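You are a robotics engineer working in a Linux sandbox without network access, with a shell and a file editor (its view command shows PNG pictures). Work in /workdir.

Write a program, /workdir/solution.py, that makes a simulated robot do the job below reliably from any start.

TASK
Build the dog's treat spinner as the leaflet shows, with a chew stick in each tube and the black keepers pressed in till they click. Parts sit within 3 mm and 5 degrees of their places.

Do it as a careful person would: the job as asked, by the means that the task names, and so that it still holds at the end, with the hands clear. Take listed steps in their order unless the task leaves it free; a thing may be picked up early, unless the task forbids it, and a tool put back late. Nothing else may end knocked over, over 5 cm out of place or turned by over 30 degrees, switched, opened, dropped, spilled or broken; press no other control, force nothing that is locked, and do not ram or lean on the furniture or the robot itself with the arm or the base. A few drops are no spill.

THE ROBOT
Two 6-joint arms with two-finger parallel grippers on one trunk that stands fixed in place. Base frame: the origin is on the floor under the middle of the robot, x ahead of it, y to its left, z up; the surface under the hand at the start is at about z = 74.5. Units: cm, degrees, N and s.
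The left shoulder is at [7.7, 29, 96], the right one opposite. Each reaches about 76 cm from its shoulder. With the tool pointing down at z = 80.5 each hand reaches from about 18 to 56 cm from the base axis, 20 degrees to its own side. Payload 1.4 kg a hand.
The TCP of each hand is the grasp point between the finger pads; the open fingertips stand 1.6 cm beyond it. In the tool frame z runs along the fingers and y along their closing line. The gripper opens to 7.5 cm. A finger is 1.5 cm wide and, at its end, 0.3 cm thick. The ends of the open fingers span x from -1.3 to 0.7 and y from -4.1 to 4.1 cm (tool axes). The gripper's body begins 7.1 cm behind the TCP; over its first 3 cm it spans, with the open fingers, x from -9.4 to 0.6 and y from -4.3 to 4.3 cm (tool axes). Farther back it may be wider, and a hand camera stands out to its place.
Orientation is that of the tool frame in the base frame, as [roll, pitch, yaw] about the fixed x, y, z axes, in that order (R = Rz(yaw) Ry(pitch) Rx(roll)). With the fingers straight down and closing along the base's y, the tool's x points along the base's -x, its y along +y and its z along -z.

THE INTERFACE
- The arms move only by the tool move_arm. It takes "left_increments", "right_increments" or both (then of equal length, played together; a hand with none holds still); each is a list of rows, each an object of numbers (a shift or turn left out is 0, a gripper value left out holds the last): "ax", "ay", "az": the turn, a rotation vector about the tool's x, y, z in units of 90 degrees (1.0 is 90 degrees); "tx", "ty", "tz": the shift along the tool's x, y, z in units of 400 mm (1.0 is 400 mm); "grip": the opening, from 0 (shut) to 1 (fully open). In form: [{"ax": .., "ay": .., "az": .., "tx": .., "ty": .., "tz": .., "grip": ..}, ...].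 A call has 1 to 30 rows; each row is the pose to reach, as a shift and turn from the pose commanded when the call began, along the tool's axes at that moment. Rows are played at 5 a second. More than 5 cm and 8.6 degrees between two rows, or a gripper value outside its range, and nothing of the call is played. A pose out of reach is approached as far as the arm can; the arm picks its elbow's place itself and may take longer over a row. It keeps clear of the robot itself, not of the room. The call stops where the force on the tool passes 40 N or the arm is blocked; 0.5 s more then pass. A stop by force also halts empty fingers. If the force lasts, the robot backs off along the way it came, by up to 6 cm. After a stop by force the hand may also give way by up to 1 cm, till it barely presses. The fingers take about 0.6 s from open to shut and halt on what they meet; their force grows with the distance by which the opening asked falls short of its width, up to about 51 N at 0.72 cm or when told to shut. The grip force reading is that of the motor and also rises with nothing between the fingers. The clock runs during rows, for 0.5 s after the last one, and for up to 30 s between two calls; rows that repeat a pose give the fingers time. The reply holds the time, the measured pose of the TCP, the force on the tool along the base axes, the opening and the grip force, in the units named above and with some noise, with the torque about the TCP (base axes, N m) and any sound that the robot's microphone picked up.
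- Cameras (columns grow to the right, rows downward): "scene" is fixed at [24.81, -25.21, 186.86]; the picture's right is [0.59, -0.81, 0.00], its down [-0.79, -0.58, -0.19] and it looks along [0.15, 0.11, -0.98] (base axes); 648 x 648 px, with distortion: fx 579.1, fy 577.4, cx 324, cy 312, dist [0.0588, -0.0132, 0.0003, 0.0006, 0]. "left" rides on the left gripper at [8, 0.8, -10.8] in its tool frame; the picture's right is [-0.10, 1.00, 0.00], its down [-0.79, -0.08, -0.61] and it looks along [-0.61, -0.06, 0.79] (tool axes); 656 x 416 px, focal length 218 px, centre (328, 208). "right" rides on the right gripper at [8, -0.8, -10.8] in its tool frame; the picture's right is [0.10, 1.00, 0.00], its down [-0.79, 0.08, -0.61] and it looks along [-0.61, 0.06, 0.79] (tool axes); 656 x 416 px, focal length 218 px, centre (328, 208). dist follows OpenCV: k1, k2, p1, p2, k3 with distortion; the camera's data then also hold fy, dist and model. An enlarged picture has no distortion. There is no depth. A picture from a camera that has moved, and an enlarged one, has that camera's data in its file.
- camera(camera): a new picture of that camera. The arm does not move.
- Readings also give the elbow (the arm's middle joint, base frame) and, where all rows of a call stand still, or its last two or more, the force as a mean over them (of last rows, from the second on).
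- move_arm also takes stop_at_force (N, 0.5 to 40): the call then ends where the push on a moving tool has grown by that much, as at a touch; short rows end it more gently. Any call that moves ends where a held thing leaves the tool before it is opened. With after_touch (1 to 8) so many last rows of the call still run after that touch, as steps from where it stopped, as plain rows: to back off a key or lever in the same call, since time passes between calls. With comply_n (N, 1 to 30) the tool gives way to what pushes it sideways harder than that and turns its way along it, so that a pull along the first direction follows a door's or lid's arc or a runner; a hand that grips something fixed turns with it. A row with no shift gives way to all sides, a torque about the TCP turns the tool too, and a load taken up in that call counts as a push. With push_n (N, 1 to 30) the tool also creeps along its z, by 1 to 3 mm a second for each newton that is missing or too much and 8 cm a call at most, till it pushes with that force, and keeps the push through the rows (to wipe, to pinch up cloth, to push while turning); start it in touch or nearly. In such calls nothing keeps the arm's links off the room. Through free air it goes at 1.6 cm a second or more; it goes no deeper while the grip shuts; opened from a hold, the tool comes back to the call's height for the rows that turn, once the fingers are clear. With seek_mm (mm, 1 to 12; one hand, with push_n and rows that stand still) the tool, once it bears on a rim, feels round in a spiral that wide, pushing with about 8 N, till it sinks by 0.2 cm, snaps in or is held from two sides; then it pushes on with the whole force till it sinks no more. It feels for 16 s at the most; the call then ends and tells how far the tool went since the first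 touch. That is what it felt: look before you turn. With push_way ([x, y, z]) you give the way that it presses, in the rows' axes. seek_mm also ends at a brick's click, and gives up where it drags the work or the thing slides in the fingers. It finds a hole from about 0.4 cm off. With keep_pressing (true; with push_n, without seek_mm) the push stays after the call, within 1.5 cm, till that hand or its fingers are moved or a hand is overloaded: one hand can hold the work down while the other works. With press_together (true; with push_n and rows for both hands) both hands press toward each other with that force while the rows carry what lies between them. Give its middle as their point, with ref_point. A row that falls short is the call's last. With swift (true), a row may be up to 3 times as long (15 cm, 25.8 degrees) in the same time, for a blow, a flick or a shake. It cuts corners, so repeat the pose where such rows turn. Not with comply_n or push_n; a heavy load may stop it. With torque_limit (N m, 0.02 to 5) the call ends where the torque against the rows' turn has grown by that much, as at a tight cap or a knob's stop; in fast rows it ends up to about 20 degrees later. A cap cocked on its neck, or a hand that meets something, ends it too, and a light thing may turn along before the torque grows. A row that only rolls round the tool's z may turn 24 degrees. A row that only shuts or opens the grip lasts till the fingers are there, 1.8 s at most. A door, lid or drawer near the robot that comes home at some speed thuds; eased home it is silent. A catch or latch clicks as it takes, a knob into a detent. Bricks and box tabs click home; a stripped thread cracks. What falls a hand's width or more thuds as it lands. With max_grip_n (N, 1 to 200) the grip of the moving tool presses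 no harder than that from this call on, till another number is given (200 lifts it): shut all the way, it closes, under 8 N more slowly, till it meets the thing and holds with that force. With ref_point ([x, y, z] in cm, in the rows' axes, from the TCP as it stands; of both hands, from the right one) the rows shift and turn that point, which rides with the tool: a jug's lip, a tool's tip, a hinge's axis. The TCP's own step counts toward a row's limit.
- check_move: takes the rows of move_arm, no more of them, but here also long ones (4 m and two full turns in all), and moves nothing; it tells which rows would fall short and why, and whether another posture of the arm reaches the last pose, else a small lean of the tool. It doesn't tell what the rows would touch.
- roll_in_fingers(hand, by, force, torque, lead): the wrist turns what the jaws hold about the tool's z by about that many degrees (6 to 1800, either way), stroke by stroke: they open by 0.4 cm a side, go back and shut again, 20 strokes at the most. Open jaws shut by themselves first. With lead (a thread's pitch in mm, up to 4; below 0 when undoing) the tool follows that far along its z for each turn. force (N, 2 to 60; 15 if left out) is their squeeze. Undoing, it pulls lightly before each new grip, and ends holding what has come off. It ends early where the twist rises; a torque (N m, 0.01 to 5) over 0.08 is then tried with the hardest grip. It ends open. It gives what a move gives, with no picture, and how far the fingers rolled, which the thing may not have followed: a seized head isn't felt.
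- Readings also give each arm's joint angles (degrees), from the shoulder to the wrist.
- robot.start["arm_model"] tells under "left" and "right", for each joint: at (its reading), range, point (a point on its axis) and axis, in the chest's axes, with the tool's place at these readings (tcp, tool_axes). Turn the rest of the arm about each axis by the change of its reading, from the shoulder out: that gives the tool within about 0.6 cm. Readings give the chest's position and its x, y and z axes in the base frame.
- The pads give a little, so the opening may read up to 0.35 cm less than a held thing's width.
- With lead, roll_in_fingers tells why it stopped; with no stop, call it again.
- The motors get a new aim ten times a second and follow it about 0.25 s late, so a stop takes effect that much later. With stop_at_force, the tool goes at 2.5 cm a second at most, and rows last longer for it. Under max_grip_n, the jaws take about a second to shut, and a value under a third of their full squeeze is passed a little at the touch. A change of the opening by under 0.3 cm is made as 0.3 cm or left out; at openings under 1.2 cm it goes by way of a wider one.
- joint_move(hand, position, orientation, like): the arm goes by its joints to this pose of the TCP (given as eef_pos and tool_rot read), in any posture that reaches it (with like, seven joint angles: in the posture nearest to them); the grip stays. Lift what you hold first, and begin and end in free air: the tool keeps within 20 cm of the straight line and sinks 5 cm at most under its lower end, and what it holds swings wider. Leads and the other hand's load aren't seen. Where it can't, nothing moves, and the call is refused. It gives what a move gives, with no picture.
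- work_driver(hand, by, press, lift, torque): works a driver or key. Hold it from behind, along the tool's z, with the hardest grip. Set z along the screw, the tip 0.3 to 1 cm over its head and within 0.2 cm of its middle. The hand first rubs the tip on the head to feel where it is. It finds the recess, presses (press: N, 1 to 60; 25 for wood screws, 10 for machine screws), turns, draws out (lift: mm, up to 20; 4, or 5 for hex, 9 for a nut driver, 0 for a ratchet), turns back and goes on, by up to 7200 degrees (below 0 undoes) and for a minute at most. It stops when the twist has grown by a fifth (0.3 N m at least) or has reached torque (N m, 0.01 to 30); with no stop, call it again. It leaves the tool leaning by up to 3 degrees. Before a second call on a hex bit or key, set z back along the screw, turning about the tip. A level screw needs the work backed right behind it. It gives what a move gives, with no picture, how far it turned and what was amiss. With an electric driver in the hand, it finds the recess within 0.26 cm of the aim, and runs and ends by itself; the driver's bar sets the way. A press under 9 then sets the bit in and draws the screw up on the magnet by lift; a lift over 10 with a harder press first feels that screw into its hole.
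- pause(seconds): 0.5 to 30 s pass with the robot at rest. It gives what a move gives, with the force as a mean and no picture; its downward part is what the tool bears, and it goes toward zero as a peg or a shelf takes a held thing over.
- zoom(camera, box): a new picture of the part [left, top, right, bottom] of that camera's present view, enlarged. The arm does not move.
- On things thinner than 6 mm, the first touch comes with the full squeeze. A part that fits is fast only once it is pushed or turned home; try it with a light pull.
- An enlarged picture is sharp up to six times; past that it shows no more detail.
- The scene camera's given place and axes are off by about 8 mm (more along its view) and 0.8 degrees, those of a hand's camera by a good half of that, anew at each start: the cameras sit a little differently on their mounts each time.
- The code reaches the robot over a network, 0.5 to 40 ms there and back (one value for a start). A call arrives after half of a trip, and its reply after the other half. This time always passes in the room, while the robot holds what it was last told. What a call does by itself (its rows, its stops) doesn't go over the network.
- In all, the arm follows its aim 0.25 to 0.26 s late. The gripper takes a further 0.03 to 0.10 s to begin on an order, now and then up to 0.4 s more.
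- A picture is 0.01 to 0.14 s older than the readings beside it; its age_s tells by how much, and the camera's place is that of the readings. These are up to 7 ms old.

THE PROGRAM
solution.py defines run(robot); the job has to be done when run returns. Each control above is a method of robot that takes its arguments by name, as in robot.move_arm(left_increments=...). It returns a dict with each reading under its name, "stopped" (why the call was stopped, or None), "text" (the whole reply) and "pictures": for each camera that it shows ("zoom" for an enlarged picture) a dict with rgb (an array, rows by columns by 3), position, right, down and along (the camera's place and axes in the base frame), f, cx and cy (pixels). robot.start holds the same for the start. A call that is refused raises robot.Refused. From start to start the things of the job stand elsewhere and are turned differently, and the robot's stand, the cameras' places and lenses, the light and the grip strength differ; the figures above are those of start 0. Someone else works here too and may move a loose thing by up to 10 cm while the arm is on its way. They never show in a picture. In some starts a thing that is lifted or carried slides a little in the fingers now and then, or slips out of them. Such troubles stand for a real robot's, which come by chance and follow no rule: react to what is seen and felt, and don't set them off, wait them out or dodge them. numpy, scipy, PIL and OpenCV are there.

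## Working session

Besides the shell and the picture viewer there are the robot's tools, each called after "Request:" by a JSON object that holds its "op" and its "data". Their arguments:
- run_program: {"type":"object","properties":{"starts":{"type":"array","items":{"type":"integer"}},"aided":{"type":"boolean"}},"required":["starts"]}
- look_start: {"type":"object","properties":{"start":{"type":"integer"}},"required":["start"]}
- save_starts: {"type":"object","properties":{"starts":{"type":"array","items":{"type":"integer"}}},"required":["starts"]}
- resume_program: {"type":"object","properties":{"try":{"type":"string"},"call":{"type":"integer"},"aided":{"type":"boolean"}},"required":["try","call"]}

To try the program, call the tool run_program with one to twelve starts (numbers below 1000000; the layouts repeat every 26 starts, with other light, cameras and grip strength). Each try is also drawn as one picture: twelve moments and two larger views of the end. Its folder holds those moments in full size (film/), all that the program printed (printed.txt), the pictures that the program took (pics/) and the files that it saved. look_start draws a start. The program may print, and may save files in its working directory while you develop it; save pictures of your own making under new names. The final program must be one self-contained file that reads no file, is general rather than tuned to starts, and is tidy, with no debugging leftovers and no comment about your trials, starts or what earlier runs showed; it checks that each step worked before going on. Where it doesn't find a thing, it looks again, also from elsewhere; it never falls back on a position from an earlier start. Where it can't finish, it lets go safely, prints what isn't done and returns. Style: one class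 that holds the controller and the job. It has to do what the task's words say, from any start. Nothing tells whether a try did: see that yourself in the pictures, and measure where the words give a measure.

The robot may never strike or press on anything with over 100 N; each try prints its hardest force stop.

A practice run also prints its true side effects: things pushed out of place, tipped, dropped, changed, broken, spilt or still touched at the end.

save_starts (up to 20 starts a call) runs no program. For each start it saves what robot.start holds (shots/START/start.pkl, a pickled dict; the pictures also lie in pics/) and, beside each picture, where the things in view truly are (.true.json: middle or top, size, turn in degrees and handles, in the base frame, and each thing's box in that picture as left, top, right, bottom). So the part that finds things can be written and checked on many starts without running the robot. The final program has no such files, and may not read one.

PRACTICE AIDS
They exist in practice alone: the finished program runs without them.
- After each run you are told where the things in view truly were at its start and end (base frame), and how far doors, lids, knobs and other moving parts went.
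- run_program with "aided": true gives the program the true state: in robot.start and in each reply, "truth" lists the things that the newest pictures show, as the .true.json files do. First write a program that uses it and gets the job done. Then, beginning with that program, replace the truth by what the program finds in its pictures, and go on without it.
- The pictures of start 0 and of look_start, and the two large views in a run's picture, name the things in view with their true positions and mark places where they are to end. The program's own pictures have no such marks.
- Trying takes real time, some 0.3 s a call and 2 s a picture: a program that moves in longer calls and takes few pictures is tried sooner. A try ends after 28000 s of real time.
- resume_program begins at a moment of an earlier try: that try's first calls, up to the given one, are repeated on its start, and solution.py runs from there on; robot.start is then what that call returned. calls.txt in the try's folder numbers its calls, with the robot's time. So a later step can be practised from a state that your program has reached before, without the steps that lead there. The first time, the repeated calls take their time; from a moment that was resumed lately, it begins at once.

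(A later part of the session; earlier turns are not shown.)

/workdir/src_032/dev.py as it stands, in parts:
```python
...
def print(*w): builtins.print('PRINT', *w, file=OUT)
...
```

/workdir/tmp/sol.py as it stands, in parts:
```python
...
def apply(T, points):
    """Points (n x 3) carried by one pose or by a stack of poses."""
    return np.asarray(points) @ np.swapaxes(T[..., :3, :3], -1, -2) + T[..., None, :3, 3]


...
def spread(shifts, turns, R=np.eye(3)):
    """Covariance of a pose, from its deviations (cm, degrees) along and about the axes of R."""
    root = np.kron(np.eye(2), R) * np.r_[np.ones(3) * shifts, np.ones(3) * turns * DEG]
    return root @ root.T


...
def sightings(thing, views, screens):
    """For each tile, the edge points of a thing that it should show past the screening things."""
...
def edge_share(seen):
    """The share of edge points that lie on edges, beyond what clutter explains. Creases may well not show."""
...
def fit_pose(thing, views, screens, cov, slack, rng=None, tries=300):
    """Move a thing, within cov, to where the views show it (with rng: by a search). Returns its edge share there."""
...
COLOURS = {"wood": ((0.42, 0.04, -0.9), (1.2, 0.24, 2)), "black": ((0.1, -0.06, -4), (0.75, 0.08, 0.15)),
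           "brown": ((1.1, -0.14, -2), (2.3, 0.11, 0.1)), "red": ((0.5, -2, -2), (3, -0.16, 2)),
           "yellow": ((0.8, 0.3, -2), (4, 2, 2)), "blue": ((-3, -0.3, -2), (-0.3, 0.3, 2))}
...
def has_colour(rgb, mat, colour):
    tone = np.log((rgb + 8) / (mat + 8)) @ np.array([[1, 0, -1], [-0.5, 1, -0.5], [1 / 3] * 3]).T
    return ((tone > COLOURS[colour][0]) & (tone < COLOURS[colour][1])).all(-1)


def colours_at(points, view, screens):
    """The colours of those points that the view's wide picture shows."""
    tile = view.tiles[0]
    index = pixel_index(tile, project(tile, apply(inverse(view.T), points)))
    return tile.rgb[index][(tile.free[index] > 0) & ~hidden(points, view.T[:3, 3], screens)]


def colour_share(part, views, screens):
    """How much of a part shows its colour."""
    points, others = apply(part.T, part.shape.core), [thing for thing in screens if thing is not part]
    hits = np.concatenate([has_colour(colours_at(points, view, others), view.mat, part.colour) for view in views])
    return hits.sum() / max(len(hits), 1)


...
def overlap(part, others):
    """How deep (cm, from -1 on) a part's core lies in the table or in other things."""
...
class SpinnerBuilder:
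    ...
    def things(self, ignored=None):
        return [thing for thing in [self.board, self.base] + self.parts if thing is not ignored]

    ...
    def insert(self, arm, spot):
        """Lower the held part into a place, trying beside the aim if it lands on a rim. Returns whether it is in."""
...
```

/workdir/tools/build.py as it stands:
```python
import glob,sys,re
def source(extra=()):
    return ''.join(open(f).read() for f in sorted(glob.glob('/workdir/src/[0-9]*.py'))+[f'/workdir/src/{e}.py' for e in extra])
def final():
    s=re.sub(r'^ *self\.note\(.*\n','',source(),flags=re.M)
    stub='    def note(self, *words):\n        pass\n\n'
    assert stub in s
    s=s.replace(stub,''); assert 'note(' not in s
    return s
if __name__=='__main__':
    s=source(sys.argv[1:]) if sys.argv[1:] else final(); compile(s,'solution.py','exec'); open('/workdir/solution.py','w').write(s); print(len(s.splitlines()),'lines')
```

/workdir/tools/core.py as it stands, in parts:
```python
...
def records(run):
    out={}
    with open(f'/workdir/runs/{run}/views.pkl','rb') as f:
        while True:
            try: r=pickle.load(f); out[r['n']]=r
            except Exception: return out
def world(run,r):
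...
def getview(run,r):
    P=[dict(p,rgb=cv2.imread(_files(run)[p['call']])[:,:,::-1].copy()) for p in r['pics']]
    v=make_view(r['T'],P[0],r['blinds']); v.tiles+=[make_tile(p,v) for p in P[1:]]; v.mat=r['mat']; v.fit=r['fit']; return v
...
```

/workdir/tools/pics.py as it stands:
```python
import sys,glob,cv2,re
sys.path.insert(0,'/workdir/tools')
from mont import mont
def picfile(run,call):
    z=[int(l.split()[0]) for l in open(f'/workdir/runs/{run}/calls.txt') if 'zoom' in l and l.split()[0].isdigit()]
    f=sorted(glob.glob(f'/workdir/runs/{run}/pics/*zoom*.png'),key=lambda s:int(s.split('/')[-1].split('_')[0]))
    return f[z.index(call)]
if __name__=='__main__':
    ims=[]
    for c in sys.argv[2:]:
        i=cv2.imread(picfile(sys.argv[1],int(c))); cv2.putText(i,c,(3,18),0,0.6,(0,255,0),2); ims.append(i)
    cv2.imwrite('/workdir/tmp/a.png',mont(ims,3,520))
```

View /workdir/tmp/a.png

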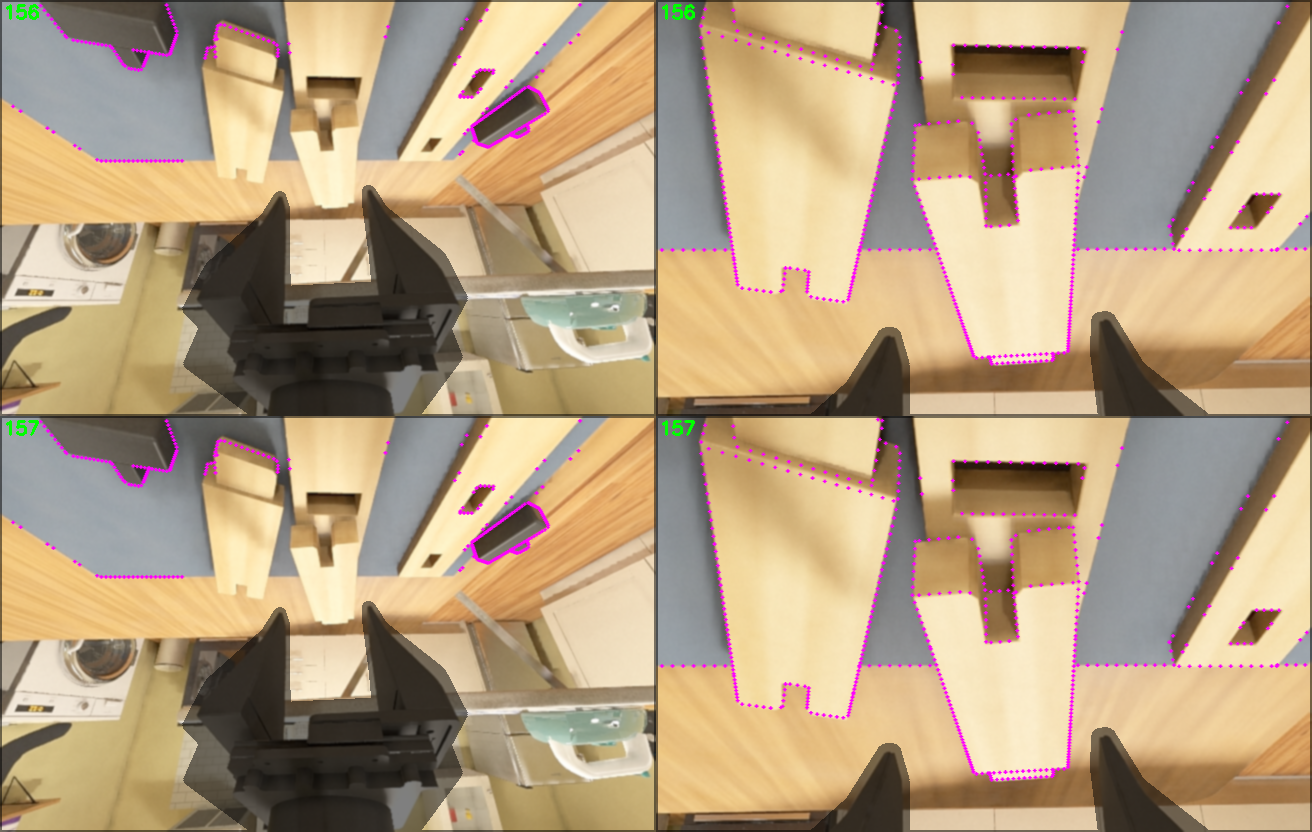

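```bash
cd /workdir && cat src/30_vision.py | sed -n 1,223p
```

```text
# ---------------------------------------------------------------- pictures

EDGE_BINS = 12


def camera_pose(picture):
    R = Rotation.from_matrix(np.array([picture["right"], picture["down"], picture["along"]]).T)
    return pose(R.as_matrix(), picture["position"])


def make_tile(picture, view):
    """Edges of one enlarged picture: as a list to search, and as distance maps for each direction."""
    rgb = cv2.GaussianBlur(picture["rgb"].astype(np.float32), (0, 0), 0.9)
    tile = Record(view=view, f=picture["f"], centre=np.array([picture["cx"], picture["cy"]]) - 0.5, rgb=rgb,
                  free=np.ones(rgb.shape[:2], np.uint8), maps=None)
    for piece in view.blinds:
        piece = piece[piece[:, 2] > 1]
        if len(piece) > 2:
            outline = cv2.convexHull(np.int32(piece[:, :2] / piece[:, 2:] * tile.f + tile.centre))
            cv2.fillConvexPoly(tile.free, outline, 0)
            cv2.polylines(tile.free, [outline], True, 0, int(3 + tile.f * 0.02))
    tile.free[[0, 1, -2, -1]] = tile.free[:, [0, 1, -2, -1]] = 0
    tone = cv2.transform(np.sqrt(rgb + 4), np.float32([[0.33, 0.34, 0.33], [0.7, 0, -0.7], [-0.4, 0.8, -0.4]]))
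    gx, gy = cv2.Scharr(tone, -1, 1, 0, scale=1 / 32), cv2.Scharr(tone, -1, 0, 1, scale=1 / 32)
    xx, yy, xy = (cv2.transform(g, np.ones((1, 3), np.float32)) for g in (gx * gx, gy * gy, gx * gy))
    power, angle = cv2.cartToPolar(xx - yy, 2 * xy)
    power, angle = np.sqrt(power), angle / 2
    dx, dy = cv2.polarToCart(power * 1000, angle)
    floor = max(60, 2500 * np.median(power[::4, ::4]))
    v, u = np.nonzero(cv2.Canny(np.int16(dx), np.int16(dy), floor, 1.7 * floor, L2gradient=True) & tile.free)
    tile.pixels, tile.angles = np.c_[u, v], angle[v, u]
    step = np.c_[np.cos(tile.angles), np.sin(tile.angles)]
    step = np.rint(step / np.abs(step).max(1, keepdims=True, initial=1e-6)).astype(int)
    before, here, after = (power[v + k * step[:, 1], u + k * step[:, 0]] for k in (-1, 0, 1))
    peak = np.clip((after - before) / np.maximum(4 * here - 2 * (after + before), 1e-6), -0.5, 0.5)
    tile.edges = tile.pixels + peak[:, None] * step
    tile.tree = cKDTree(np.vstack([edge_keys(tile.edges, tile.angles), np.full(4, 1e5)]))
    return tile


def make_view(T, picture, blinds=()):
    """What a camera sees from the pose T, past the blinds (convex pieces in its own frame)."""
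    view = Record(T=T, blinds=blinds)
    view.tiles = [make_tile(picture, view)]
    return view


def edge_keys(uv, angle):
    return np.c_[uv, 5 * np.cos(2 * angle), 5 * np.sin(2 * angle)]


def distance_maps(tile):
    """For each direction, the distance in pixels to the nearest edge that runs about that way."""
    if tile.maps is None:
        tile.maps = np.empty((EDGE_BINS,) + tile.free.shape, np.float16)
        for k in range(EDGE_BINS):
            u, v = tile.pixels[np.cos(2 * (tile.angles - k * np.pi / EDGE_BINS)) > np.cos(32 * DEG)].T
            blank = np.ones(tile.free.shape, np.uint8)
            blank[v, u] = 0
            tile.maps[k] = cv2.distanceTransform(blank, cv2.DIST_L2, 3)
    return tile.maps


def project(tile, points, ways=None):
    """Pixels of points given in the camera's frame and, with ways, the angles of their edges' normals."""
    xy = points[..., :2] / np.maximum(points[..., 2:], 0.01)
    uv = xy * tile.f + tile.centre
    if ways is None:
        return uv
    along = ways[..., :2] - xy * ways[..., 2:]
    return uv, np.arctan2(along[..., 0], -along[..., 1])


def pixel_index(tile, uv):
    rows, columns = tile.free.shape
    return (np.clip(uv[..., 1] + 0.5, 0, rows - 1).astype(np.int32),
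            np.clip(uv[..., 0] + 0.5, 0, columns - 1).astype(np.int32))


def hidden(points, eye, things):
    """Which points are out of the eye's sight behind any of the things."""
    blocked = np.zeros(len(points), bool)
    for thing in things:
        back = inverse(thing.T)
        local = apply(back, points)
        rays = apply(back, [eye]) - local
        reach = np.linalg.norm(rays, axis=1)
        rays /= reach[:, None]
        for solid in thing.shape.solids:
            offset = solid.centre - local
            ahead = np.maximum((offset * rays).sum(1), 0)
            k = np.flatnonzero(~blocked & ((offset ** 2).sum(1) - ahead ** 2 < solid.radius ** 2))
            if len(k):
                slope = rays[k] @ solid.planes[:, :3].T + 1e-12
                cut = -(local[k] @ solid.planes[:, :3].T + solid.planes[:, 3] + 0.02) / slope
                enter = np.where(slope < 0, cut, 0).max(1).clip(0)
                blocked[k] = enter < np.minimum(np.where(slope > 0, cut, np.inf).min(1), reach[k])
    return blocked


def visible_edges(thing, eye):
    """Points and directions of a thing's edges that face the eye, and which of them form its outline."""
    shape = thing.shape
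    sight = unit(apply(inverse(thing.T), [eye]) - shape.points)
    a, b = ((face * sight).sum(1) for face in shape.faces)
    keep = (a * b < 0) | (shape.crease & (np.minimum(a, b) > 0.1))
    return apply(thing.T, shape.points[keep]), shape.ways[keep] @ thing.T[:3, :3].T, (a * b < 0)[keep]


def sightings(thing, views, screens):
    """For each tile, the edge points of a thing that it should show past the screening things."""
    found, screens = [], [thing] + [other for other in screens if other is not thing]
    for view in views:
        points, ways, outline = visible_edges(thing, view.T[:3, 3])
        local = apply(inverse(view.T), points)
        shown = np.array([tile.free[pixel_index(tile, project(tile, local))] > 0 for tile in view.tiles])
        k = np.flatnonzero(shown.any(0))
        shown[:, k[hidden(points[k], view.T[:3, 3], screens)]] = False
        shown[0] &= ~shown[1:].any(0)
        found += [Record(tile=tile, points=points[s], ways=ways[s], outline=outline[s], blur=thing.shape.blur)
                  for tile, s in zip(view.tiles, shown) if s.sum() > 5]
    return found


def edge_match(seen, motions, slack, most=60):
    """For each motion, how near the moved edge points come to edges; slack (cm) is what counts as near."""
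    total, count = np.zeros(len(motions)), 0
    for s in seen:
        stride = len(s.points) // most + 1
        M = (inverse(s.tile.view.T) @ motions).astype(np.float32)
        local = apply(M, np.float32(s.points[::stride]))
        uv, angle = project(s.tile, local, np.float32(s.ways[::stride]) @ np.swapaxes(M[:, :3, :3], 1, 2))
        index = pixel_index(s.tile, uv)
        away = distance_maps(s.tile)[(np.rint(angle * (EDGE_BINS / np.pi)).astype(int) % EDGE_BINS,) + index]
        near = np.maximum(1 - away / (2 + slack * s.tile.f / np.maximum(local[..., 2], 1)), 0)
        total = total + np.where(s.tile.free[index], near, 0.3).mean(1) * len(s.points)
        count += len(s.points)
    return total / max(count, 1)


def search_motion(seen, pivot, cov, slack, rng, tries=400, rounds=6, most=60):
    """The motion within cov that best lays the points on edges, by a narrowing random search."""
    mean, scatter, stiffness = np.zeros(6), cov, np.linalg.inv(cov)
    for width in np.geomspace(slack, slack / 4, rounds):
        v = np.vstack([mean, rng.multivariate_normal(mean, scatter, tries, method="cholesky")])
        merit = edge_match(seen, twist(v, pivot), width, most) - 0.003 * ((v @ stiffness) * v).sum(1)
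        best = v[np.argsort(-merit)[:tries // 16]]
        mean = best[0]
        scatter = 0.5 * (best - mean).T @ (best - mean) / len(best) + 0.08 * scatter
    return mean


def level_motions(seen, pivot, reach, turn):
    """The best few motions over level ground, within reach (cm) and turn (degrees), that lay the points on edges."""
    steps = np.arange(-reach, reach + 1, 1.5)
    grid = np.array(list(itertools.product(steps, steps, [0], [0], [0], np.linspace(-turn, turn, 17) * DEG)))
    merit = np.concatenate([edge_match(seen, twist(some, pivot), 1.2, 150) for some in np.array_split(grid, 8)])
    for _ in range(6):
        v = grid[np.argmax(merit)]
        merit[np.linalg.norm((grid - v) * (1, 1, 0, 0, 0, 30), axis=1) < 4] = 0
        yield v


def nearest_edges(tile, uv, angle, limit):
    """How many pixels, along its normal, each edge point lies from a like edge (at most limit)."""
    k = tile.tree.query(edge_keys(uv, angle), distance_upper_bound=limit.max() + 2)[1].clip(max=len(tile.edges))
    offset = tile.tree.data[k, :2] - uv
    return np.clip(offset[:, 0] * np.cos(angle) + offset[:, 1] * np.sin(angle), -limit, limit)


def refine_motion(seen, pivot, cov, v, slack):
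    """Least-squares fit of the motion v. Returns it and its covariance."""
    stiffness = np.linalg.inv(cov)
    for width in (slack, slack, slack / 2, slack / 2, slack / 4, slack / 8, 0, 0):
        normal, pull, motion = stiffness.copy(), -stiffness @ v, twist(v, pivot)
        for s in seen:
            tile, R = s.tile, s.tile.view.T[:3, :3]
            points = apply(motion, s.points)
            local = (points - tile.view.T[:3, 3]) @ R
            uv, angle = project(tile, local, s.ways @ motion[:3, :3].T @ R)
            scale = tile.f / np.maximum(local[:, 2], 5)
            limit = 1.5 + (width + s.blur) * scale
            miss = nearest_edges(tile, uv, angle, limit)
            across = np.c_[np.cos(angle), np.sin(angle)]
            slope = np.c_[across, -(across * (uv - tile.centre)).sum(1) / tile.f] @ R.T * scale[:, None]
            J = np.c_[slope, np.cross(points - pivot - v[:3], slope)]
            weight = (1 - (miss / limit) ** 2) ** 2 / (1.2 ** 2 + (3 * s.blur * scale) ** 2)
            normal += (J.T * weight) @ J
            pull += J.T @ (weight * miss)
        v = v + np.linalg.solve(normal, pull)
    return v, np.linalg.inv(normal)


def edge_share(seen):
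    """The share of edge points that lie on edges, beyond what clutter explains. Creases may well not show."""
    found, wanted = 0.0, 8.0
    for s in seen:
        local = apply(inverse(s.tile.view.T), s.points)
        uv, angle = project(s.tile, local, s.ways @ s.tile.view.T[:3, :3])
        limit = 1.1 + s.blur * s.tile.f / np.maximum(local[:, 2], 5)
        aside = np.c_[np.cos(angle), np.sin(angle)] * (2 + 2 * limit[:, None])
        before, hit, after = (np.abs(nearest_edges(s.tile, uv + k * aside, angle, limit)) < limit for k in (-1, 0, 1))
        chance = 0.35 * (before.sum() + after.sum())
        found += hit.sum() - chance
        wanted += np.where(hit | s.outline, 1, 0.35).sum() - chance
    return max(found, 0) / max(wanted, 8)


def fit_pose(thing, views, screens, cov, slack, rng=None, tries=300):
    """Move a thing, within cov, to where the views show it (with rng: by a search). Returns its edge share there."""
    start, pivot, v = thing.T, thing.T[:3, 3], np.zeros(6)
    for searching in [True] * bool(rng) + [False, False]:
        seen, back = sightings(thing, views, screens), inverse(twist(v, pivot))
        for s in seen:
            s.points, s.ways = apply(back, s.points), s.ways @ back[:3, :3].T
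        if searching:
            v = search_motion(seen, pivot, cov, slack, rng, tries)
        else:
            v = refine_motion(seen, pivot, cov, v, slack)[0]
        thing.T, slack = twist(v, pivot) @ start, slack / 2
    return edge_share(sightings(thing, views, screens))
```

```bash
cd /workdir && cat src/35_spot.py; cat tools/core.py; cat tools/show.py
```

```text
# ---------------------------------------------------------------- spotting parts

# Ranges of warmth, greenness and brightness: logarithms of colours, taken against the board's mat.
COLOURS = {"wood": ((0.42, 0.04, -0.9), (1.2, 0.24, 2)), "black": ((0.1, -0.06, -4), (0.75, 0.08, 0.15)),
           "brown": ((1.1, -0.14, -2), (2.3, 0.11, 0.1)), "red": ((0.5, -2, -2), (3, -0.16, 2)),
           "yellow": ((0.8, 0.3, -2), (4, 2, 2)), "blue": ((-3, -0.3, -2), (-0.3, 0.3, 2))}
KIT = {"post": ["wood"] * 4, "tube": ["red", "yellow", "blue"], "keeper": ["black"] * 4, "stick": ["brown"] * 3}
CELL = np.array([0.4, 0.4, 0.8])


def has_colour(rgb, mat, colour):
    tone = np.log((rgb + 8) / (mat + 8)) @ np.array([[1, 0, -1], [-0.5, 1, -0.5], [1 / 3] * 3]).T
    return ((tone > COLOURS[colour][0]) & (tone < COLOURS[colour][1])).all(-1)


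def colours_at(points, view, screens):
    """The colours of those points that the view's wide picture shows."""
    tile = view.tiles[0]
    index = pixel_index(tile, project(tile, apply(inverse(view.T), points)))
    return tile.rgb[index][(tile.free[index] > 0) & ~hidden(points, view.T[:3, 3], screens)]


def colour_share(part, views, screens):
    """How much of a part shows its colour."""
    points, others = apply(part.T, part.shape.core), [thing for thing in screens if thing is not part]
    hits = np.concatenate([has_colour(colours_at(points, view, others), view.mat, part.colour) for view in views])
    return hits.sum() / max(len(hits), 1)


def nearest_views(views, T):
    return sorted(views, key=lambda view: np.linalg.norm(view.T[:3, 3] - T[:3, 3]))[:4]


def resting_turns(kind):
    """Orientations in which a loose part may be found."""
    def spun(step, end, *tilts):
        return [rot(2, yaw * DEG) @ rot(1, b * DEG) @ rot(0, a * DEG)
                for a, b in tilts for yaw in np.arange(0, end, step)]

    upright = spun(15, 180, (0, 0), (180, 0))
    if kind == "post":
        return upright + spun(7.5, 360, (66, 0), (78, 0), (90, 0), (102, 0), (114, 0), (90, 40), (90, -40), (0, 90))
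    if kind == "keeper":
        return upright + spun(15, 360, (65, 0), (90, 0), (115, 0), (90, 25), (90, -25), (0, 30), (0, 90))
    lying = spun(7.5, 360, (0, 78), (0, 90), (0, 102))
    return upright + lying if kind == "tube" else upright[:1] + lying


def axial_moves(kind):
    """Moves of a part about or along its length that show only at its pins, its tongue or its ends."""
    if kind == "keeper":
        return [twist(np.r_[0, 0, 0, a * DEG, 0, 0], 0.5 * Z) for a in range(45, 360, 45)]
    spins, slides = np.r_[-5:0, 1:6] * 9 * DEG, np.r_[-4:0, 1:5] * 0.6
    return {"tube": pose(rot(2, spins)), "stick": shift(np.outer(slides, Z))}.get(kind, [])


def look_alikes(kind):
    """Moves of a part that leave its bulk where it is."""
    if kind == "post":
        upturned = [twist(np.r_[0, 0, z, 0, np.pi, 0], np.zeros(3)) for z in (0, 1.6)]
        return upturned + [shift(1.6 * Z), shift(-1.6 * Z), *pose(rot(2, np.array([-50, -25, 25, 50]) * DEG))]
    spins = [pose(rot(2, a * DEG) @ rot(1, b * DEG)) for a in range(0, 180, 20) for b in (0, 180)]
    return spins[1:] if kind == "tube" else axial_moves(kind)


def evidence(views, low, high, colours, known):
    """A grid of cells over a region, holding what the views show there: level edges by direction, then colours."""
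    cells = np.float32(np.stack(np.meshgrid(*map(np.arange, low, high, CELL), indexing="ij"), -1))
    points = cells.reshape(-1, 3)
    ways = rot(2, np.arange(EDGE_BINS) * np.pi / EDGE_BINS) @ X
    total, count = np.zeros((len(points), EDGE_BINS + len(colours)), np.float32), np.full(len(points), 0.3, np.float32)
    for view in views:
        local = apply(np.float32(inverse(view.T)), points)
        steep = np.flatnonzero(local @ view.T[2, :3] < -0.75 * np.linalg.norm(local, axis=1))
        for tile in view.tiles:
            v, u = pixel_index(tile, project(tile, local[steep]))
            shown = tile.free[v, u] > 0
            if not shown.any():
                continue
            k, weight = steep[shown], 0.3 if tile is view.tiles[0] else 1.0
            rows, columns = np.mgrid[1:tile.free.shape[0]:2, 1:tile.free.shape[1]:2][..., None]
            rays = np.stack(np.broadcast_arrays(columns - tile.centre[0], rows - tile.centre[1], tile.f), -1)
            angle = project(tile, np.float32(rays), np.float32(ways @ view.T[:3, :3]))[1]
            away = distance_maps(tile)[np.rint(angle * (EDGE_BINS / np.pi)).astype(int) % EDGE_BINS, rows, columns]
            near = np.maximum(1 - away * np.median(local[k, 2]) / (0.6 * tile.f), 0)
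            layers = np.dstack([near] + [has_colour(tile.rgb[1::2, 1::2], view.mat, colour) for colour in colours])
            total[k] += np.float32(weight * layers)[v[shown] // 2, u[shown] // 2]
            count[k] += weight
    total /= count[:, None]
    for thing in known:
        for block in thing.shape.blocks:
            solid = convex(apply(thing.T, block))
            k = np.flatnonzero(((points > solid.corners.min(0)) & (points < solid.corners.max(0))).all(1))
            total[k[outside(solid, points[k]) < -0.15], EDGE_BINS:] = -1
    return np.ascontiguousarray(np.int16(200 * total).reshape(cells.shape[:3] + (-1,)).transpose(3, 2, 0, 1))


def likely_poses(kind, edges, colour, low):
    """Poses at which a part's outline from above and its colour match the evidence, the best first."""
    turns, rim = resting_turns(kind), 17
    _, levels, nx, ny = edges.shape
    best, choice = np.zeros((2, nx - 2 * rim, ny - 2 * rim)), np.zeros((2, nx - 2 * rim, ny - 2 * rim, 2), int)
    for n, R in enumerate(turns):
        part = Record(shape=SHAPES[kind], T=pose(R))
        points, ways, _ = visible_edges(part, 100 * Z)
        keep = (np.abs(ways[:, 2]) < 0.7) & ~hidden(points, 100 * Z, [part])
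        keep &= points[:, 2] > points[:, 2].max() - 6.5
        bins = np.rint(np.arctan2(ways[keep, 1], ways[keep, 0]) * EDGE_BINS / np.pi).astype(int) % EDGE_BINS
        core, heights = apply(part.T, part.shape.core), apply(part.T, part.shape.corners)[:, 2] / CELL[2]
        samples = [(edges[bins[k]], points[keep][k]) for k in np.linspace(0, len(bins) - 1, 42).astype(int)]
        samples += [(colour, core[k]) for k in np.linspace(0, len(core) - 1, 18).astype(int)]
        first = int(np.ceil(-heights.min()))
        last = min(first + 9, levels - int(np.ceil(heights.max())))
        score = np.zeros((last - first,) + best.shape[1:], np.int16)
        for layer, point in samples:
            i, j, k = np.rint(point / CELL).astype(int)
            score += layer[first + k:last + k, rim + i:nx - rim + i, rim + j:ny - rim + j]
        top, upright = score.max(0) / (200 * len(samples)), int(abs(R[2, 2]) > 0.8)
        better = top > best[upright]
        best[upright, better] = top[better]
        choice[upright, better] = np.c_[np.full(better.sum(), n), first + score[:, better].argmax(0)]
    while best.max() > 0.3:
        at = upright, i, j = np.unravel_index(best.argmax(), best.shape)
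        n, k = choice[at]
        yield pose(turns[n], low + CELL * (i + rim, j + rim, k))
        best[upright, max(i - 4, 0):i + 5, max(j - 4, 0):j + 5] = 0


def overlap(part, others):
    """How deep (cm, from -1 on) a part's core lies in the table or in other things."""
    core = apply(part.T, part.shape.core)
    depth = TABLE_TOP - core[:, 2].min()
    for other in others:
        local = apply(inverse(other.T), core)
        for hollow in other.shape.hollows:
            local = local[outside(hollow, local) > 0.1]
        depth = max([depth] + [-outside(solid, local).min(initial=1) for solid in other.shape.solids])
    return depth


import os
os.environ['OPENBLAS_NUM_THREADS']='1'
import glob,sys
sys.path.insert(0,'/workdir/tools')
from u import *
import build
_t='/workdir/tmp/sol%d.tmp'%os.getpid(); _f=open(_t,'w'); _f.write(build.source()); _f.close(); os.replace(_t,'/workdir/tmp/sol.py'); sys.path.insert(0,'/workdir/tmp')
from sol import *
def draw(tile,seen,motion=np.eye(4),edges=True,col=(255,0,255),im=None):
    if im is None:
        im=(255*(tile.rgb/255).clip(0,1)**0.75).astype(np.uint8).copy(); im[tile.free==0]//=2
        if edges: im[tile.pixels[:,1],tile.pixels[:,0]]=(0,255,255)
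    for s in seen:
        if s.tile is tile:
            for q in project(tile,apply(inverse(tile.view.T)@motion,s.points)): cv2.circle(im,tuple(int(v*16) for v in q.clip(-999,9999)),20,col,-1,cv2.LINE_AA,4)
    return im
def tool(h,r): return pose(Rotation.from_euler('xyz',r[h+'_tool_rot'],degrees=True).as_matrix(),r[h+'_eef_pos'])

KIND={'forked post':'post','axle keeper':'keeper','treat tube':'tube','chew stick':'stick'}
class Fake:
    def __init__(s,n): s.start=start(n%26)
def load_survey(run):
    n=int(run.split('start')[1]); st,cov,V=pickle.load(open(f'/workdir/runs/{run}/survey.pkl','rb'))
    b=SpinnerBuilder(Fake(n)); b.state=st if len(st)==43 else np.insert(st,4,[0,0,0]); views=[]
    for T,bl,pics in V:
        v=make_view(T,pics[0],bl); v.tiles+=[make_tile(p,v) for p in pics[1:]]; v.mat=np.median(colours_at(MAT_POINTS,v,b.things()),0); views.append(v)
    return b,views,n%26
def truth(n):
    c=np.r_[centre(n),75.3]
    return [(KIND[t['name']],np.array(t['centre'])-c,t['tilt']) for t in things(n) if t['name'] in KIND]
def crops(b,p,views=None,size=220,zoomonly=False):
    out=[]
    for s in sightings(p,views or p.views,b.things()):
        if zoomonly and s.tile is s.tile.view.tiles[0]: continue
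        uv=project(s.tile,apply(inverse(s.tile.view.T),s.points)); c=(uv.min(0)+uv.max(0))/2; r=np.ptp(uv,axis=0).max()*.7+4; k=size/2/r
        M=np.array([[k,0,size/2-k*c[0]],[0,k,size/2-k*c[1]]]); im=cv2.warpAffine(draw(s.tile,[],edges=False),M,(size,size))
        for q in (s.tile.edges@M[:,:2].T+M[:,2]).round().astype(int):
            if 0<=q.min() and q.max()<size: im[q[1],q[0]]=(0,255,255)
        for q in uv@M[:,:2].T+M[:,2]: cv2.circle(im,tuple(int(v*16) for v in q),14,(255,0,255),-1,cv2.LINE_AA,4)
        out.append(im)
    return out

import pics as _pics, functools
@functools.lru_cache(None)
def _files(run):
    z=[int(l.split()[0]) for l in open(f'/workdir/runs/{run}/calls.txt') if 'zoom' in l and l.split()[0].isdigit()]
    f=sorted(glob.glob(f'/workdir/runs/{run}/pics/*zoom*.png'),key=lambda s:int(s.split('/')[-1].split('_')[0]))
    return dict(zip(z,f))
def records(run):
    out={}
    with open(f'/workdir/runs/{run}/views.pkl','rb') as f:
        while True:
            try: r=pickle.load(f); out[r['n']]=r
            except Exception: return out
def world(run,r):
    b=SpinnerBuilder(Fake(int(run.split('start')[1]))); b.state=r['state'].copy(); b.cov=r['before'][1].copy(); b.base.T=b.base_pose(b.state)
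    for seat in itertools.chain(*b.seats.values()): seat.T=b.base.T@seat.on_base
    arm=b.arms[r['arm']=='right']; arm.q=r['q']; arm.opening=r['opening']; b.other(arm).q=REST[b.other(arm).name]
    for kind,colour,T,seat,held in r['parts']:
        p=Record(kind=kind,colour=colour,shape=SHAPES[kind],T=T,seat=None,done=False,failed=[],checked=True); b.parts.append(p)
        if seat is not None:
            p.seat=min(b.seats[kind],key=lambda s:abs(s.on_base[1,3]-seat[1,3])); p.seat.part=p; p.done=True; p.on_base=inverse(b.base.T)@T
        if held: arm.held,arm.hold=p,r['hold']
    return b,arm
def getview(run,r):
    P=[dict(p,rgb=cv2.imread(_files(run)[p['call']])[:,:,::-1].copy()) for p in r['pics']]
    v=make_view(r['T'],P[0],r['blinds']); v.tiles+=[make_tile(p,v) for p in P[1:]]; v.mat=r['mat']; v.fit=r['fit']; return v
def overlay(b,v,things=None,edges=False):
    seen=[s for t in things or b.things() for s in sightings(t,[v],b.things())]
    return [draw(t,seen,edges=edges) for t in v.tiles]
def true_poses(run,R):
    """per record: true centres of parts in the frame of the estimated base, via the true base"""
    base=np.r_[centre(int(run.split('start')[1])%26),75.3]; out={}
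    for n,r in R.items():
        for t in r['truth'] or []:
            if t['name']=='spinner base': base=np.r_[t['centre'][:2],75.3]
        out[n]=[(KIND[t['name']],np.array(t['centre'])-base+np.r_[r['state'][4:6],0],t) for t in r['truth'] or [] if t['name'] in KIND]
    return out
import sys; sys.path.insert(0,'/workdir/tools')
from core import *
run=sys.argv[1]; R=records(run); ims=[]
for a in sys.argv[2:]:
    n=int(a.rstrip('wz')); r=R[min(k for k in R if k>=n)]; b,arm=world(run,r); o=overlay(b,getview(run,r))
    for i in (o[:1] if a[-1]=='w' else o[1:] if a[-1]=='z' else o): cv2.putText(i,a,(3,18),0,0.6,(0,255,0),2); ims.append(i)
save('a',mont(ims,2 if len(ims)<5 else 3,656 if len(ims)<5 else 520))
```

```bash
cd /workdir && cat > tmp/c1.py <<'E'
import sys; sys.path.insert(0,'/workdir/tools')
from core import *
run='034_start2021'; R=records(run)
for n in (156,168,192):
    r=R[min(k for k in R if k>=n)]; b,arm=world(run,r); v=getview(run,r)
    p=min((p for p in b.parts if p.kind=='post'),key=lambda p:np.linalg.norm(p.T[:2,3]-(-4.3,39.1)))
    others=b.things(p)
    sh=fit_pose(p,[v],others,spread(0.2,1),0.25)
    cs=colour_share(p,[v],others)
    rgb=colours_at(apply(p.T,p.shape.core),v,others)
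    tone = np.log((rgb + 8) / (v.mat + 8)) @ np.array([[1, 0, -1], [-0.5, 1, -0.5], [1 / 3] * 3]).T
    print(n,sh,cs,overlap(p,others),v.mat,len(rgb)); print(np.percentile(rgb,[10,30,50,70,90],axis=0).round()); print(np.percentile(tone,[10,30,50,70,90],axis=0).round(2))
E
python3 tmp/c1.py
```

```text
156 0.9165275459098498 0.23529411764705882 -0.27635485458979625 [116.82 121.8  124.7 ] 68
[[185. 140.  78.]
 [254. 230. 176.]
 [254. 236. 184.]
 [255. 239. 189.]
 [255. 242. 193.]]
[[0.33 0.07 0.06]
 [0.35 0.07 0.56]
 [0.37 0.07 0.58]
 [0.41 0.08 0.6 ]
 [0.9  0.11 0.6 ]]
168 0.8856548856548857 0.1323529411764706 -0.30624561080256996 [116.82 121.8  124.7 ] 68
[[190. 147.  80.]
 [254. 237. 182.]
 [255. 243. 189.]
 [255. 245. 193.]
 [255. 248. 198.]]
[[0.3  0.08 0.08]
 [0.33 0.09 0.58]
 [0.35 0.09 0.6 ]
 [0.38 0.09 0.61]
 [0.82 0.11 0.62]]
192 0.9004149377593361 0.38235294117647056 -0.2938839390749095 [116.82 121.8  124.7 ] 68
[[179. 131.  68.]
 [245. 220. 168.]
 [246. 222. 170.]
 [247. 224. 174.]
 [249. 228. 181.]]
[[ 0.37  0.06 -0.03]
 [ 0.4   0.07  0.51]
 [ 0.41  0.07  0.52]
 [ 0.43  0.07  0.54]
 [ 0.89  0.12  0.56]]
```

```bash
cd /workdir && ls -d runs/*/views.pkl | wc -l; ls -d runs/*/views.pkl | tr '\n' ' '; df -h /workdir | tail -1; nproc; cat > tmp/c2.py <<'E'
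import sys; sys.path.insert(0,'/workdir/tools')
from core import *
out=[]
for run in sys.argv[2:]:
    try: R=records(run)
    except Exception: continue
    ks=sorted(R)[::7]
    for n in ks:
        r=R[n]
        try:
            b,arm=world(run,r); r1=dict(r,pics=r['pics'][:1]); v=getview(run,r1)
        except Exception as e: continue
        if v.mat is None: continue
        for p in b.parts:
            if np.linalg.norm(p.T[:3,3]-v.T[:3,3])>26: continue
            others=b.things(p)
            seen=sightings(p,[v],others)
            if sum(len(s.points) for s in seen)<40: continue
            sh=edge_share(seen)
            if sh<0.75: continue
            rgb=colours_at(apply(p.T,p.shape.core),v,others)
            if len(rgb)<10: continue
            tone = np.log((rgb + 8) / (v.mat + 8)) @ np.array([[1, 0, -1], [-0.5, 1, -0.5], [1 / 3] * 3]).T
            out.append((run,n,p.kind,p.colour,sh,tone,rgb,v.mat))
pickle.dump(out,open(sys.argv[1],'wb'))
E
```

```text
86
runs/015_start0/views.pkl runs/015_start3/views.pkl runs/016_start0/views.pkl runs/016_start1/views.pkl runs/016_start3/views.pkl runs/017_start0/views.pkl runs/017_start1/views.pkl runs/017_start2/views.pkl runs/017_start3/views.pkl runs/018_start1/views.pkl runs/018_start10/views.pkl runs/018_start11/views.pkl runs/018_start12/views.pkl runs/018_start13/views.pkl runs/018_start2/views.pkl runs/018_start4/views.pkl runs/018_start5/views.pkl runs/018_start6/views.pkl runs/018_start7/views.pkl runs/018_start8/views.pkl runs/018_start9/views.pkl runs/019_start13/views.pkl runs/019_start19/views.pkl runs/019_start2/views.pkl runs/019_start21/views.pkl runs/019_start24/views.pkl runs/020_start13/views.pkl runs/020_start4/views.pkl runs/020_start5/views.pkl runs/020_start8/views.pkl runs/020_start9/views.pkl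 runs/021_start10/views.pkl runs/021_start11/views.pkl runs/021_start12/views.pkl runs/021_start14/views.pkl runs/021_start15/views.pkl runs/022_start14/views.pkl runs/022_start16/views.pkl runs/022_start17/views.pkl runs/022_start18/views.pkl runs/022_start20/views.pkl runs/023_start22/views.pkl runs/023_start23/views.pkl runs/023_start25/views.pkl runs/023_start28/views.pkl runs/023_start47/views.pkl runs/024_start105/views.pkl runs/024_start106/views.pkl runs/024_start107/views.pkl runs/024_start108/views.pkl runs/024_start109/views.pkl runs/025_start104/views.pkl runs/025_start110/views.pkl runs/025_start111/views.pkl runs/025_start112/views.pkl runs/025_start113/views.pkl runs/026_start114/views.pkl runs/026_start115/views.pkl runs/026_start116/views.pkl runs/026_start117/views.pkl runs/026_start123/views.pkl runs/027_start116/views.pkl runs/027_start118/views.pkl runs/027_start119/views.pkl runs/027_start120/views.pkl runs/027_start121/views.pkl runs/028_start119/views.pkl runs/028_start122/views.pkl runs/028_start124/views.pkl runs/028_start125/views.pkl runs/028_start126/views.pkl runs/029_start127/views.pkl runs/029_start128/views.pkl runs/029_start129/views.pkl runs/029_start130/views.pkl runs/029_start131/views.pkl runs/031_start2014/views.pkl runs/032_start2002/views.pkl runs/032_start2007/views.pkl runs/032_start2012/views.pkl runs/032_start2017/views.pkl runs/032_start2022/views.pkl runs/034_start2021/views.pkl runs/034_start2023/views.pkl runs/034_start2026/views.pkl runs/034_start2049/views.pkl /dev/vda        252G   12G   70G  15% /
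2
```

```bash
cd /workdir && L=$(ls -d runs/02[4-9]*/views.pkl runs/03*/views.pkl runs/02[123]*/views.pkl| cut -d/ -f2); A=$(echo "$L" | awk 'NR%2'); B=$(echo "$L" | awk 'NR%2==0'); (timeout 550 python3 tmp/c2.py tmp/colA.pkl $A &  timeout 550 python3 tmp/c2.py tmp/colB.pkl $B; wait); cat > tmp/c3.py <<'E'
import sys; sys.path.insert(0,'/workdir/tools')
from core import *
D=pickle.load(open('tmp/colA.pkl','rb'))+pickle.load(open('tmp/colB.pkl','rb'))
for c in COLOURS:
    E=[d for d in D if d[3]==c]
    sh=np.array([has_colour(d[6],d[7],c).mean() for d in E])
    print(c,len(E),'share pct',np.percentile(sh,[0,1,3,10,50]).round(2))
    med=np.array([np.median(d[5],0) for d in E]); print(np.percentile(med,[0,1,50,99,100],axis=0).round(2).T, COLOURS[c])
    for k in np.argsort(sh)[:8]: print('   ',E[k][:2],round(E[k][4],2),sh[k].round(2),len(E[k][5]),med[k].round(2),E[k][7].round())
E
python3 tmp/c3.py
```

```text
wood 937 share pct [0.16 0.4  0.57 0.69 0.92]
[[ 0.35  0.58  0.96  1.21  1.27]
 [ 0.04  0.07  0.11  0.16  0.2 ]
 [-1.29 -0.75 -0.14  0.46  0.66]] ((0.42, 0.04, -0.9), (1.2, 0.24, 2))
    ('034_start2021', 230) 0.82 0.16 68 [0.35 0.09 0.46] [135. 142. 145.]
    ('034_start2021', 315) 0.82 0.18 68 [0.38 0.09 0.47] [131. 138. 141.]
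    ('025_start113', 165) 0.8 0.22 54 [ 1.25  0.11 -1.29] [103. 106. 108.]
    ('025_start110', 224) 0.81 0.27 11 [ 1.27  0.17 -0.93] [ 98. 108. 114.]
    ('028_start122', 263) 0.9 0.3 60 [ 1.26  0.16 -0.36] [88. 95. 98.]
    ('024_start107', 597) 0.77 0.35 31 [ 1.16  0.14 -0.9 ] [85. 90. 95.]
    ('026_start114', 170) 0.85 0.36 53 [ 1.25  0.16 -0.44] [88. 95. 97.]
    ('026_start114', 395) 0.79 0.36 36 [ 1.13  0.14 -0.91] [77. 85. 86.]
black 892 share pct [0.12 0.47 0.57 0.75 1.  ]
[[ 0.17  0.19  0.3   0.73  1.01]
 [-0.05 -0.03  0.02  0.06  0.12]
 [-1.65 -1.42 -0.69 -0.14  0.14]] ((0.1, -0.06, -4), (0.75, 0.08, 0.15))
    ('023_start28', 803) 0.78 0.12 42 [ 0.78  0.11 -1.47] [100. 108. 112.]
    ('032_start2012', 574) 0.79 0.22 46 [ 0.65  0.11 -1.31] [121. 128. 137.]
    ('029_start128', 942) 0.78 0.3 44 [ 0.86  0.12 -1.23] [100. 114. 128.]
    ('034_start2026', 610) 0.84 0.37 51 [ 0.73  0.07 -1.41] [131. 135. 141.]
    ('032_start2012', 683) 0.77 0.39 33 [ 1.01  0.09 -1.07] [108. 114. 123.]
    ('034_start2021', 1073) 0.76 0.47 30 [ 0.8  -0.02 -1.3 ] [107. 113. 117.]
    ('023_start28', 803) 0.8 0.47 49 [ 0.53  0.03 -1.2 ] [100. 108. 112.]
    ('027_start116', 670) 0.77 0.47 34 [ 0.81 -0.04 -1.14] [119. 119. 119.]
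brown 135 share pct [0.66 0.75 0.79 0.93 1.  ]
[[ 1.3   1.33  1.52  1.78  1.81]
 [-0.02 -0.01  0.03  0.08  0.09]
 [-1.39 -1.36 -0.71 -0.37 -0.33]] ((1.1, -0.14, -2), (2.3, 0.11, 0.1))
    ('032_start2022', 683) 0.85 0.66 32 [ 1.48  0.02 -0.86] [111. 119. 123.]
    ('025_start111', 305) 0.88 0.75 28 [ 1.79  0.09 -1.13] [105. 110. 111.]
    ('026_start117', 67) 0.82 0.75 24 [ 1.76  0.08 -0.99] [91. 95. 99.]
    ('034_start2023', 975) 0.86 0.79 28 [ 1.76  0.08 -1.06] [ 98. 109. 110.]
    ('026_start123', 349) 0.86 0.79 28 [ 1.76  0.08 -1.19] [100. 109. 113.]
    ('023_start25', 317) 0.85 0.82 28 [ 1.62  0.08 -1.03] [109. 113. 115.]
    ('028_start125', 1188) 0.86 0.82 28 [ 1.67  0.07 -1.21] [122. 126. 135.]
    ('025_start111', 70) 0.82 0.85 26 [ 1.62  0.08 -0.98] [112. 116. 117.]
red 166 share pct [0.45 0.55 0.64 0.73 0.86]
[[ 1.11  1.31  1.55  1.72  1.72]
 [-0.71 -0.65 -0.39 -0.24 -0.18]
 [-1.96 -1.9  -0.85 -0.39 -0.33]] ((0.5, -2, -2), (3, -0.16, 2))
    ('029_start130', 423) 0.83 0.45 112 [ 1.46 -0.45 -0.91] [101. 112. 119.]
    ('024_start109', 260) 0.85 0.53 19 [ 1.29 -0.18 -0.91] [ 95. 103. 106.]
    ('032_start2002', 539) 0.84 0.56 64 [ 1.63 -0.71 -1.96] [111. 117. 118.]
    ('034_start2021', 1126) 0.75 0.57 28 [ 1.44 -0.24 -0.98] [112. 118. 122.]
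    ('029_start130', 577) 0.8 0.59 32 [ 1.39 -0.38 -1.86] [102. 113. 119.]
    ('032_start2007', 755) 0.75 0.65 110 [ 1.41 -0.28 -1.01] [121. 137. 140.]
    ('028_start119', 851) 0.82 0.65 23 [ 1.11 -0.31 -0.53] [ 94.  99. 104.]
    ('032_start2007', 455) 0.86 0.65 26 [ 1.39 -0.23 -0.83] [122. 139. 144.]
yellow 227 share pct [0.19 0.57 0.63 0.76 0.91]
[[ 0.65  1.3   1.74  2.07  2.24]
 [ 0.06  0.33  0.49  0.67  0.71]
 [-1.16 -1.11 -0.45 -0.02  0.02]] ((0.8, 0.3, -2), (4, 2, 2))
    ('023_start25', 794) 0.75 0.19 16 [ 1.25  0.25 -0.3 ] [115. 123. 128.]
    ('023_start22', 339) 0.78 0.28 25 [ 0.65  0.06 -0.42] [125. 133. 143.]
    ('032_start2002', 356) 0.77 0.57 23 [ 1.29  0.33 -0.52] [ 97. 103. 107.]
    ('023_start22', 406) 0.76 0.6 30 [ 1.4   0.4  -0.68] [125. 133. 143.]
    ('025_start112', 533) 0.8 0.61 51 [ 1.62  0.39 -0.94] [74. 80. 81.]
    ('026_start115', 682) 0.87 0.62 26 [ 1.59  0.49 -0.53] [108. 117. 123.]
    ('023_start23', 675) 0.81 0.63 35 [ 1.55  0.44 -0.19] [86. 89. 98.]
    ('029_start127', 586) 0.84 0.63 41 [ 1.49  0.39 -0.4 ] [ 89.  97. 100.]
blue 146 share pct [0.24 0.26 0.27 0.38 0.51]
[[-0.86 -0.82 -0.32 -0.03 -0.01]
 [-0.08 -0.08 -0.05  0.01  0.01]
 [-1.47 -1.43 -0.63 -0.19 -0.17]] ((-3, -0.3, -2), (-0.3, 0.3, 2))
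    ('026_start117', 821) 0.84 0.24 99 [-0.05 -0.05 -0.69] [101. 106. 110.]
    ('024_start109', 743) 0.84 0.25 111 [-0.08 -0.08 -0.56] [ 98. 105. 108.]
    ('034_start2026', 1156) 0.76 0.26 122 [-0.04 -0.07 -0.76] [133. 139. 144.]
    ('025_start112', 717) 0.79 0.26 110 [-0.01 -0.07 -0.79] [87. 95. 96.]
    ('028_start125', 1382) 0.8 0.27 122 [-0.08 -0.06 -0.67] [118. 122. 129.]
    ('026_start115', 964) 0.76 0.27 122 [-0.08 -0.06 -0.73] [110. 120. 126.]
    ('024_start105', 816) 0.78 0.28 123 [-0.02 -0.07 -0.76] [ 93. 101. 106.]
    ('034_start2023', 1117) 0.79 0.28 101 [-0.1  -0.04 -0.48] [ 94. 104. 107.]
```

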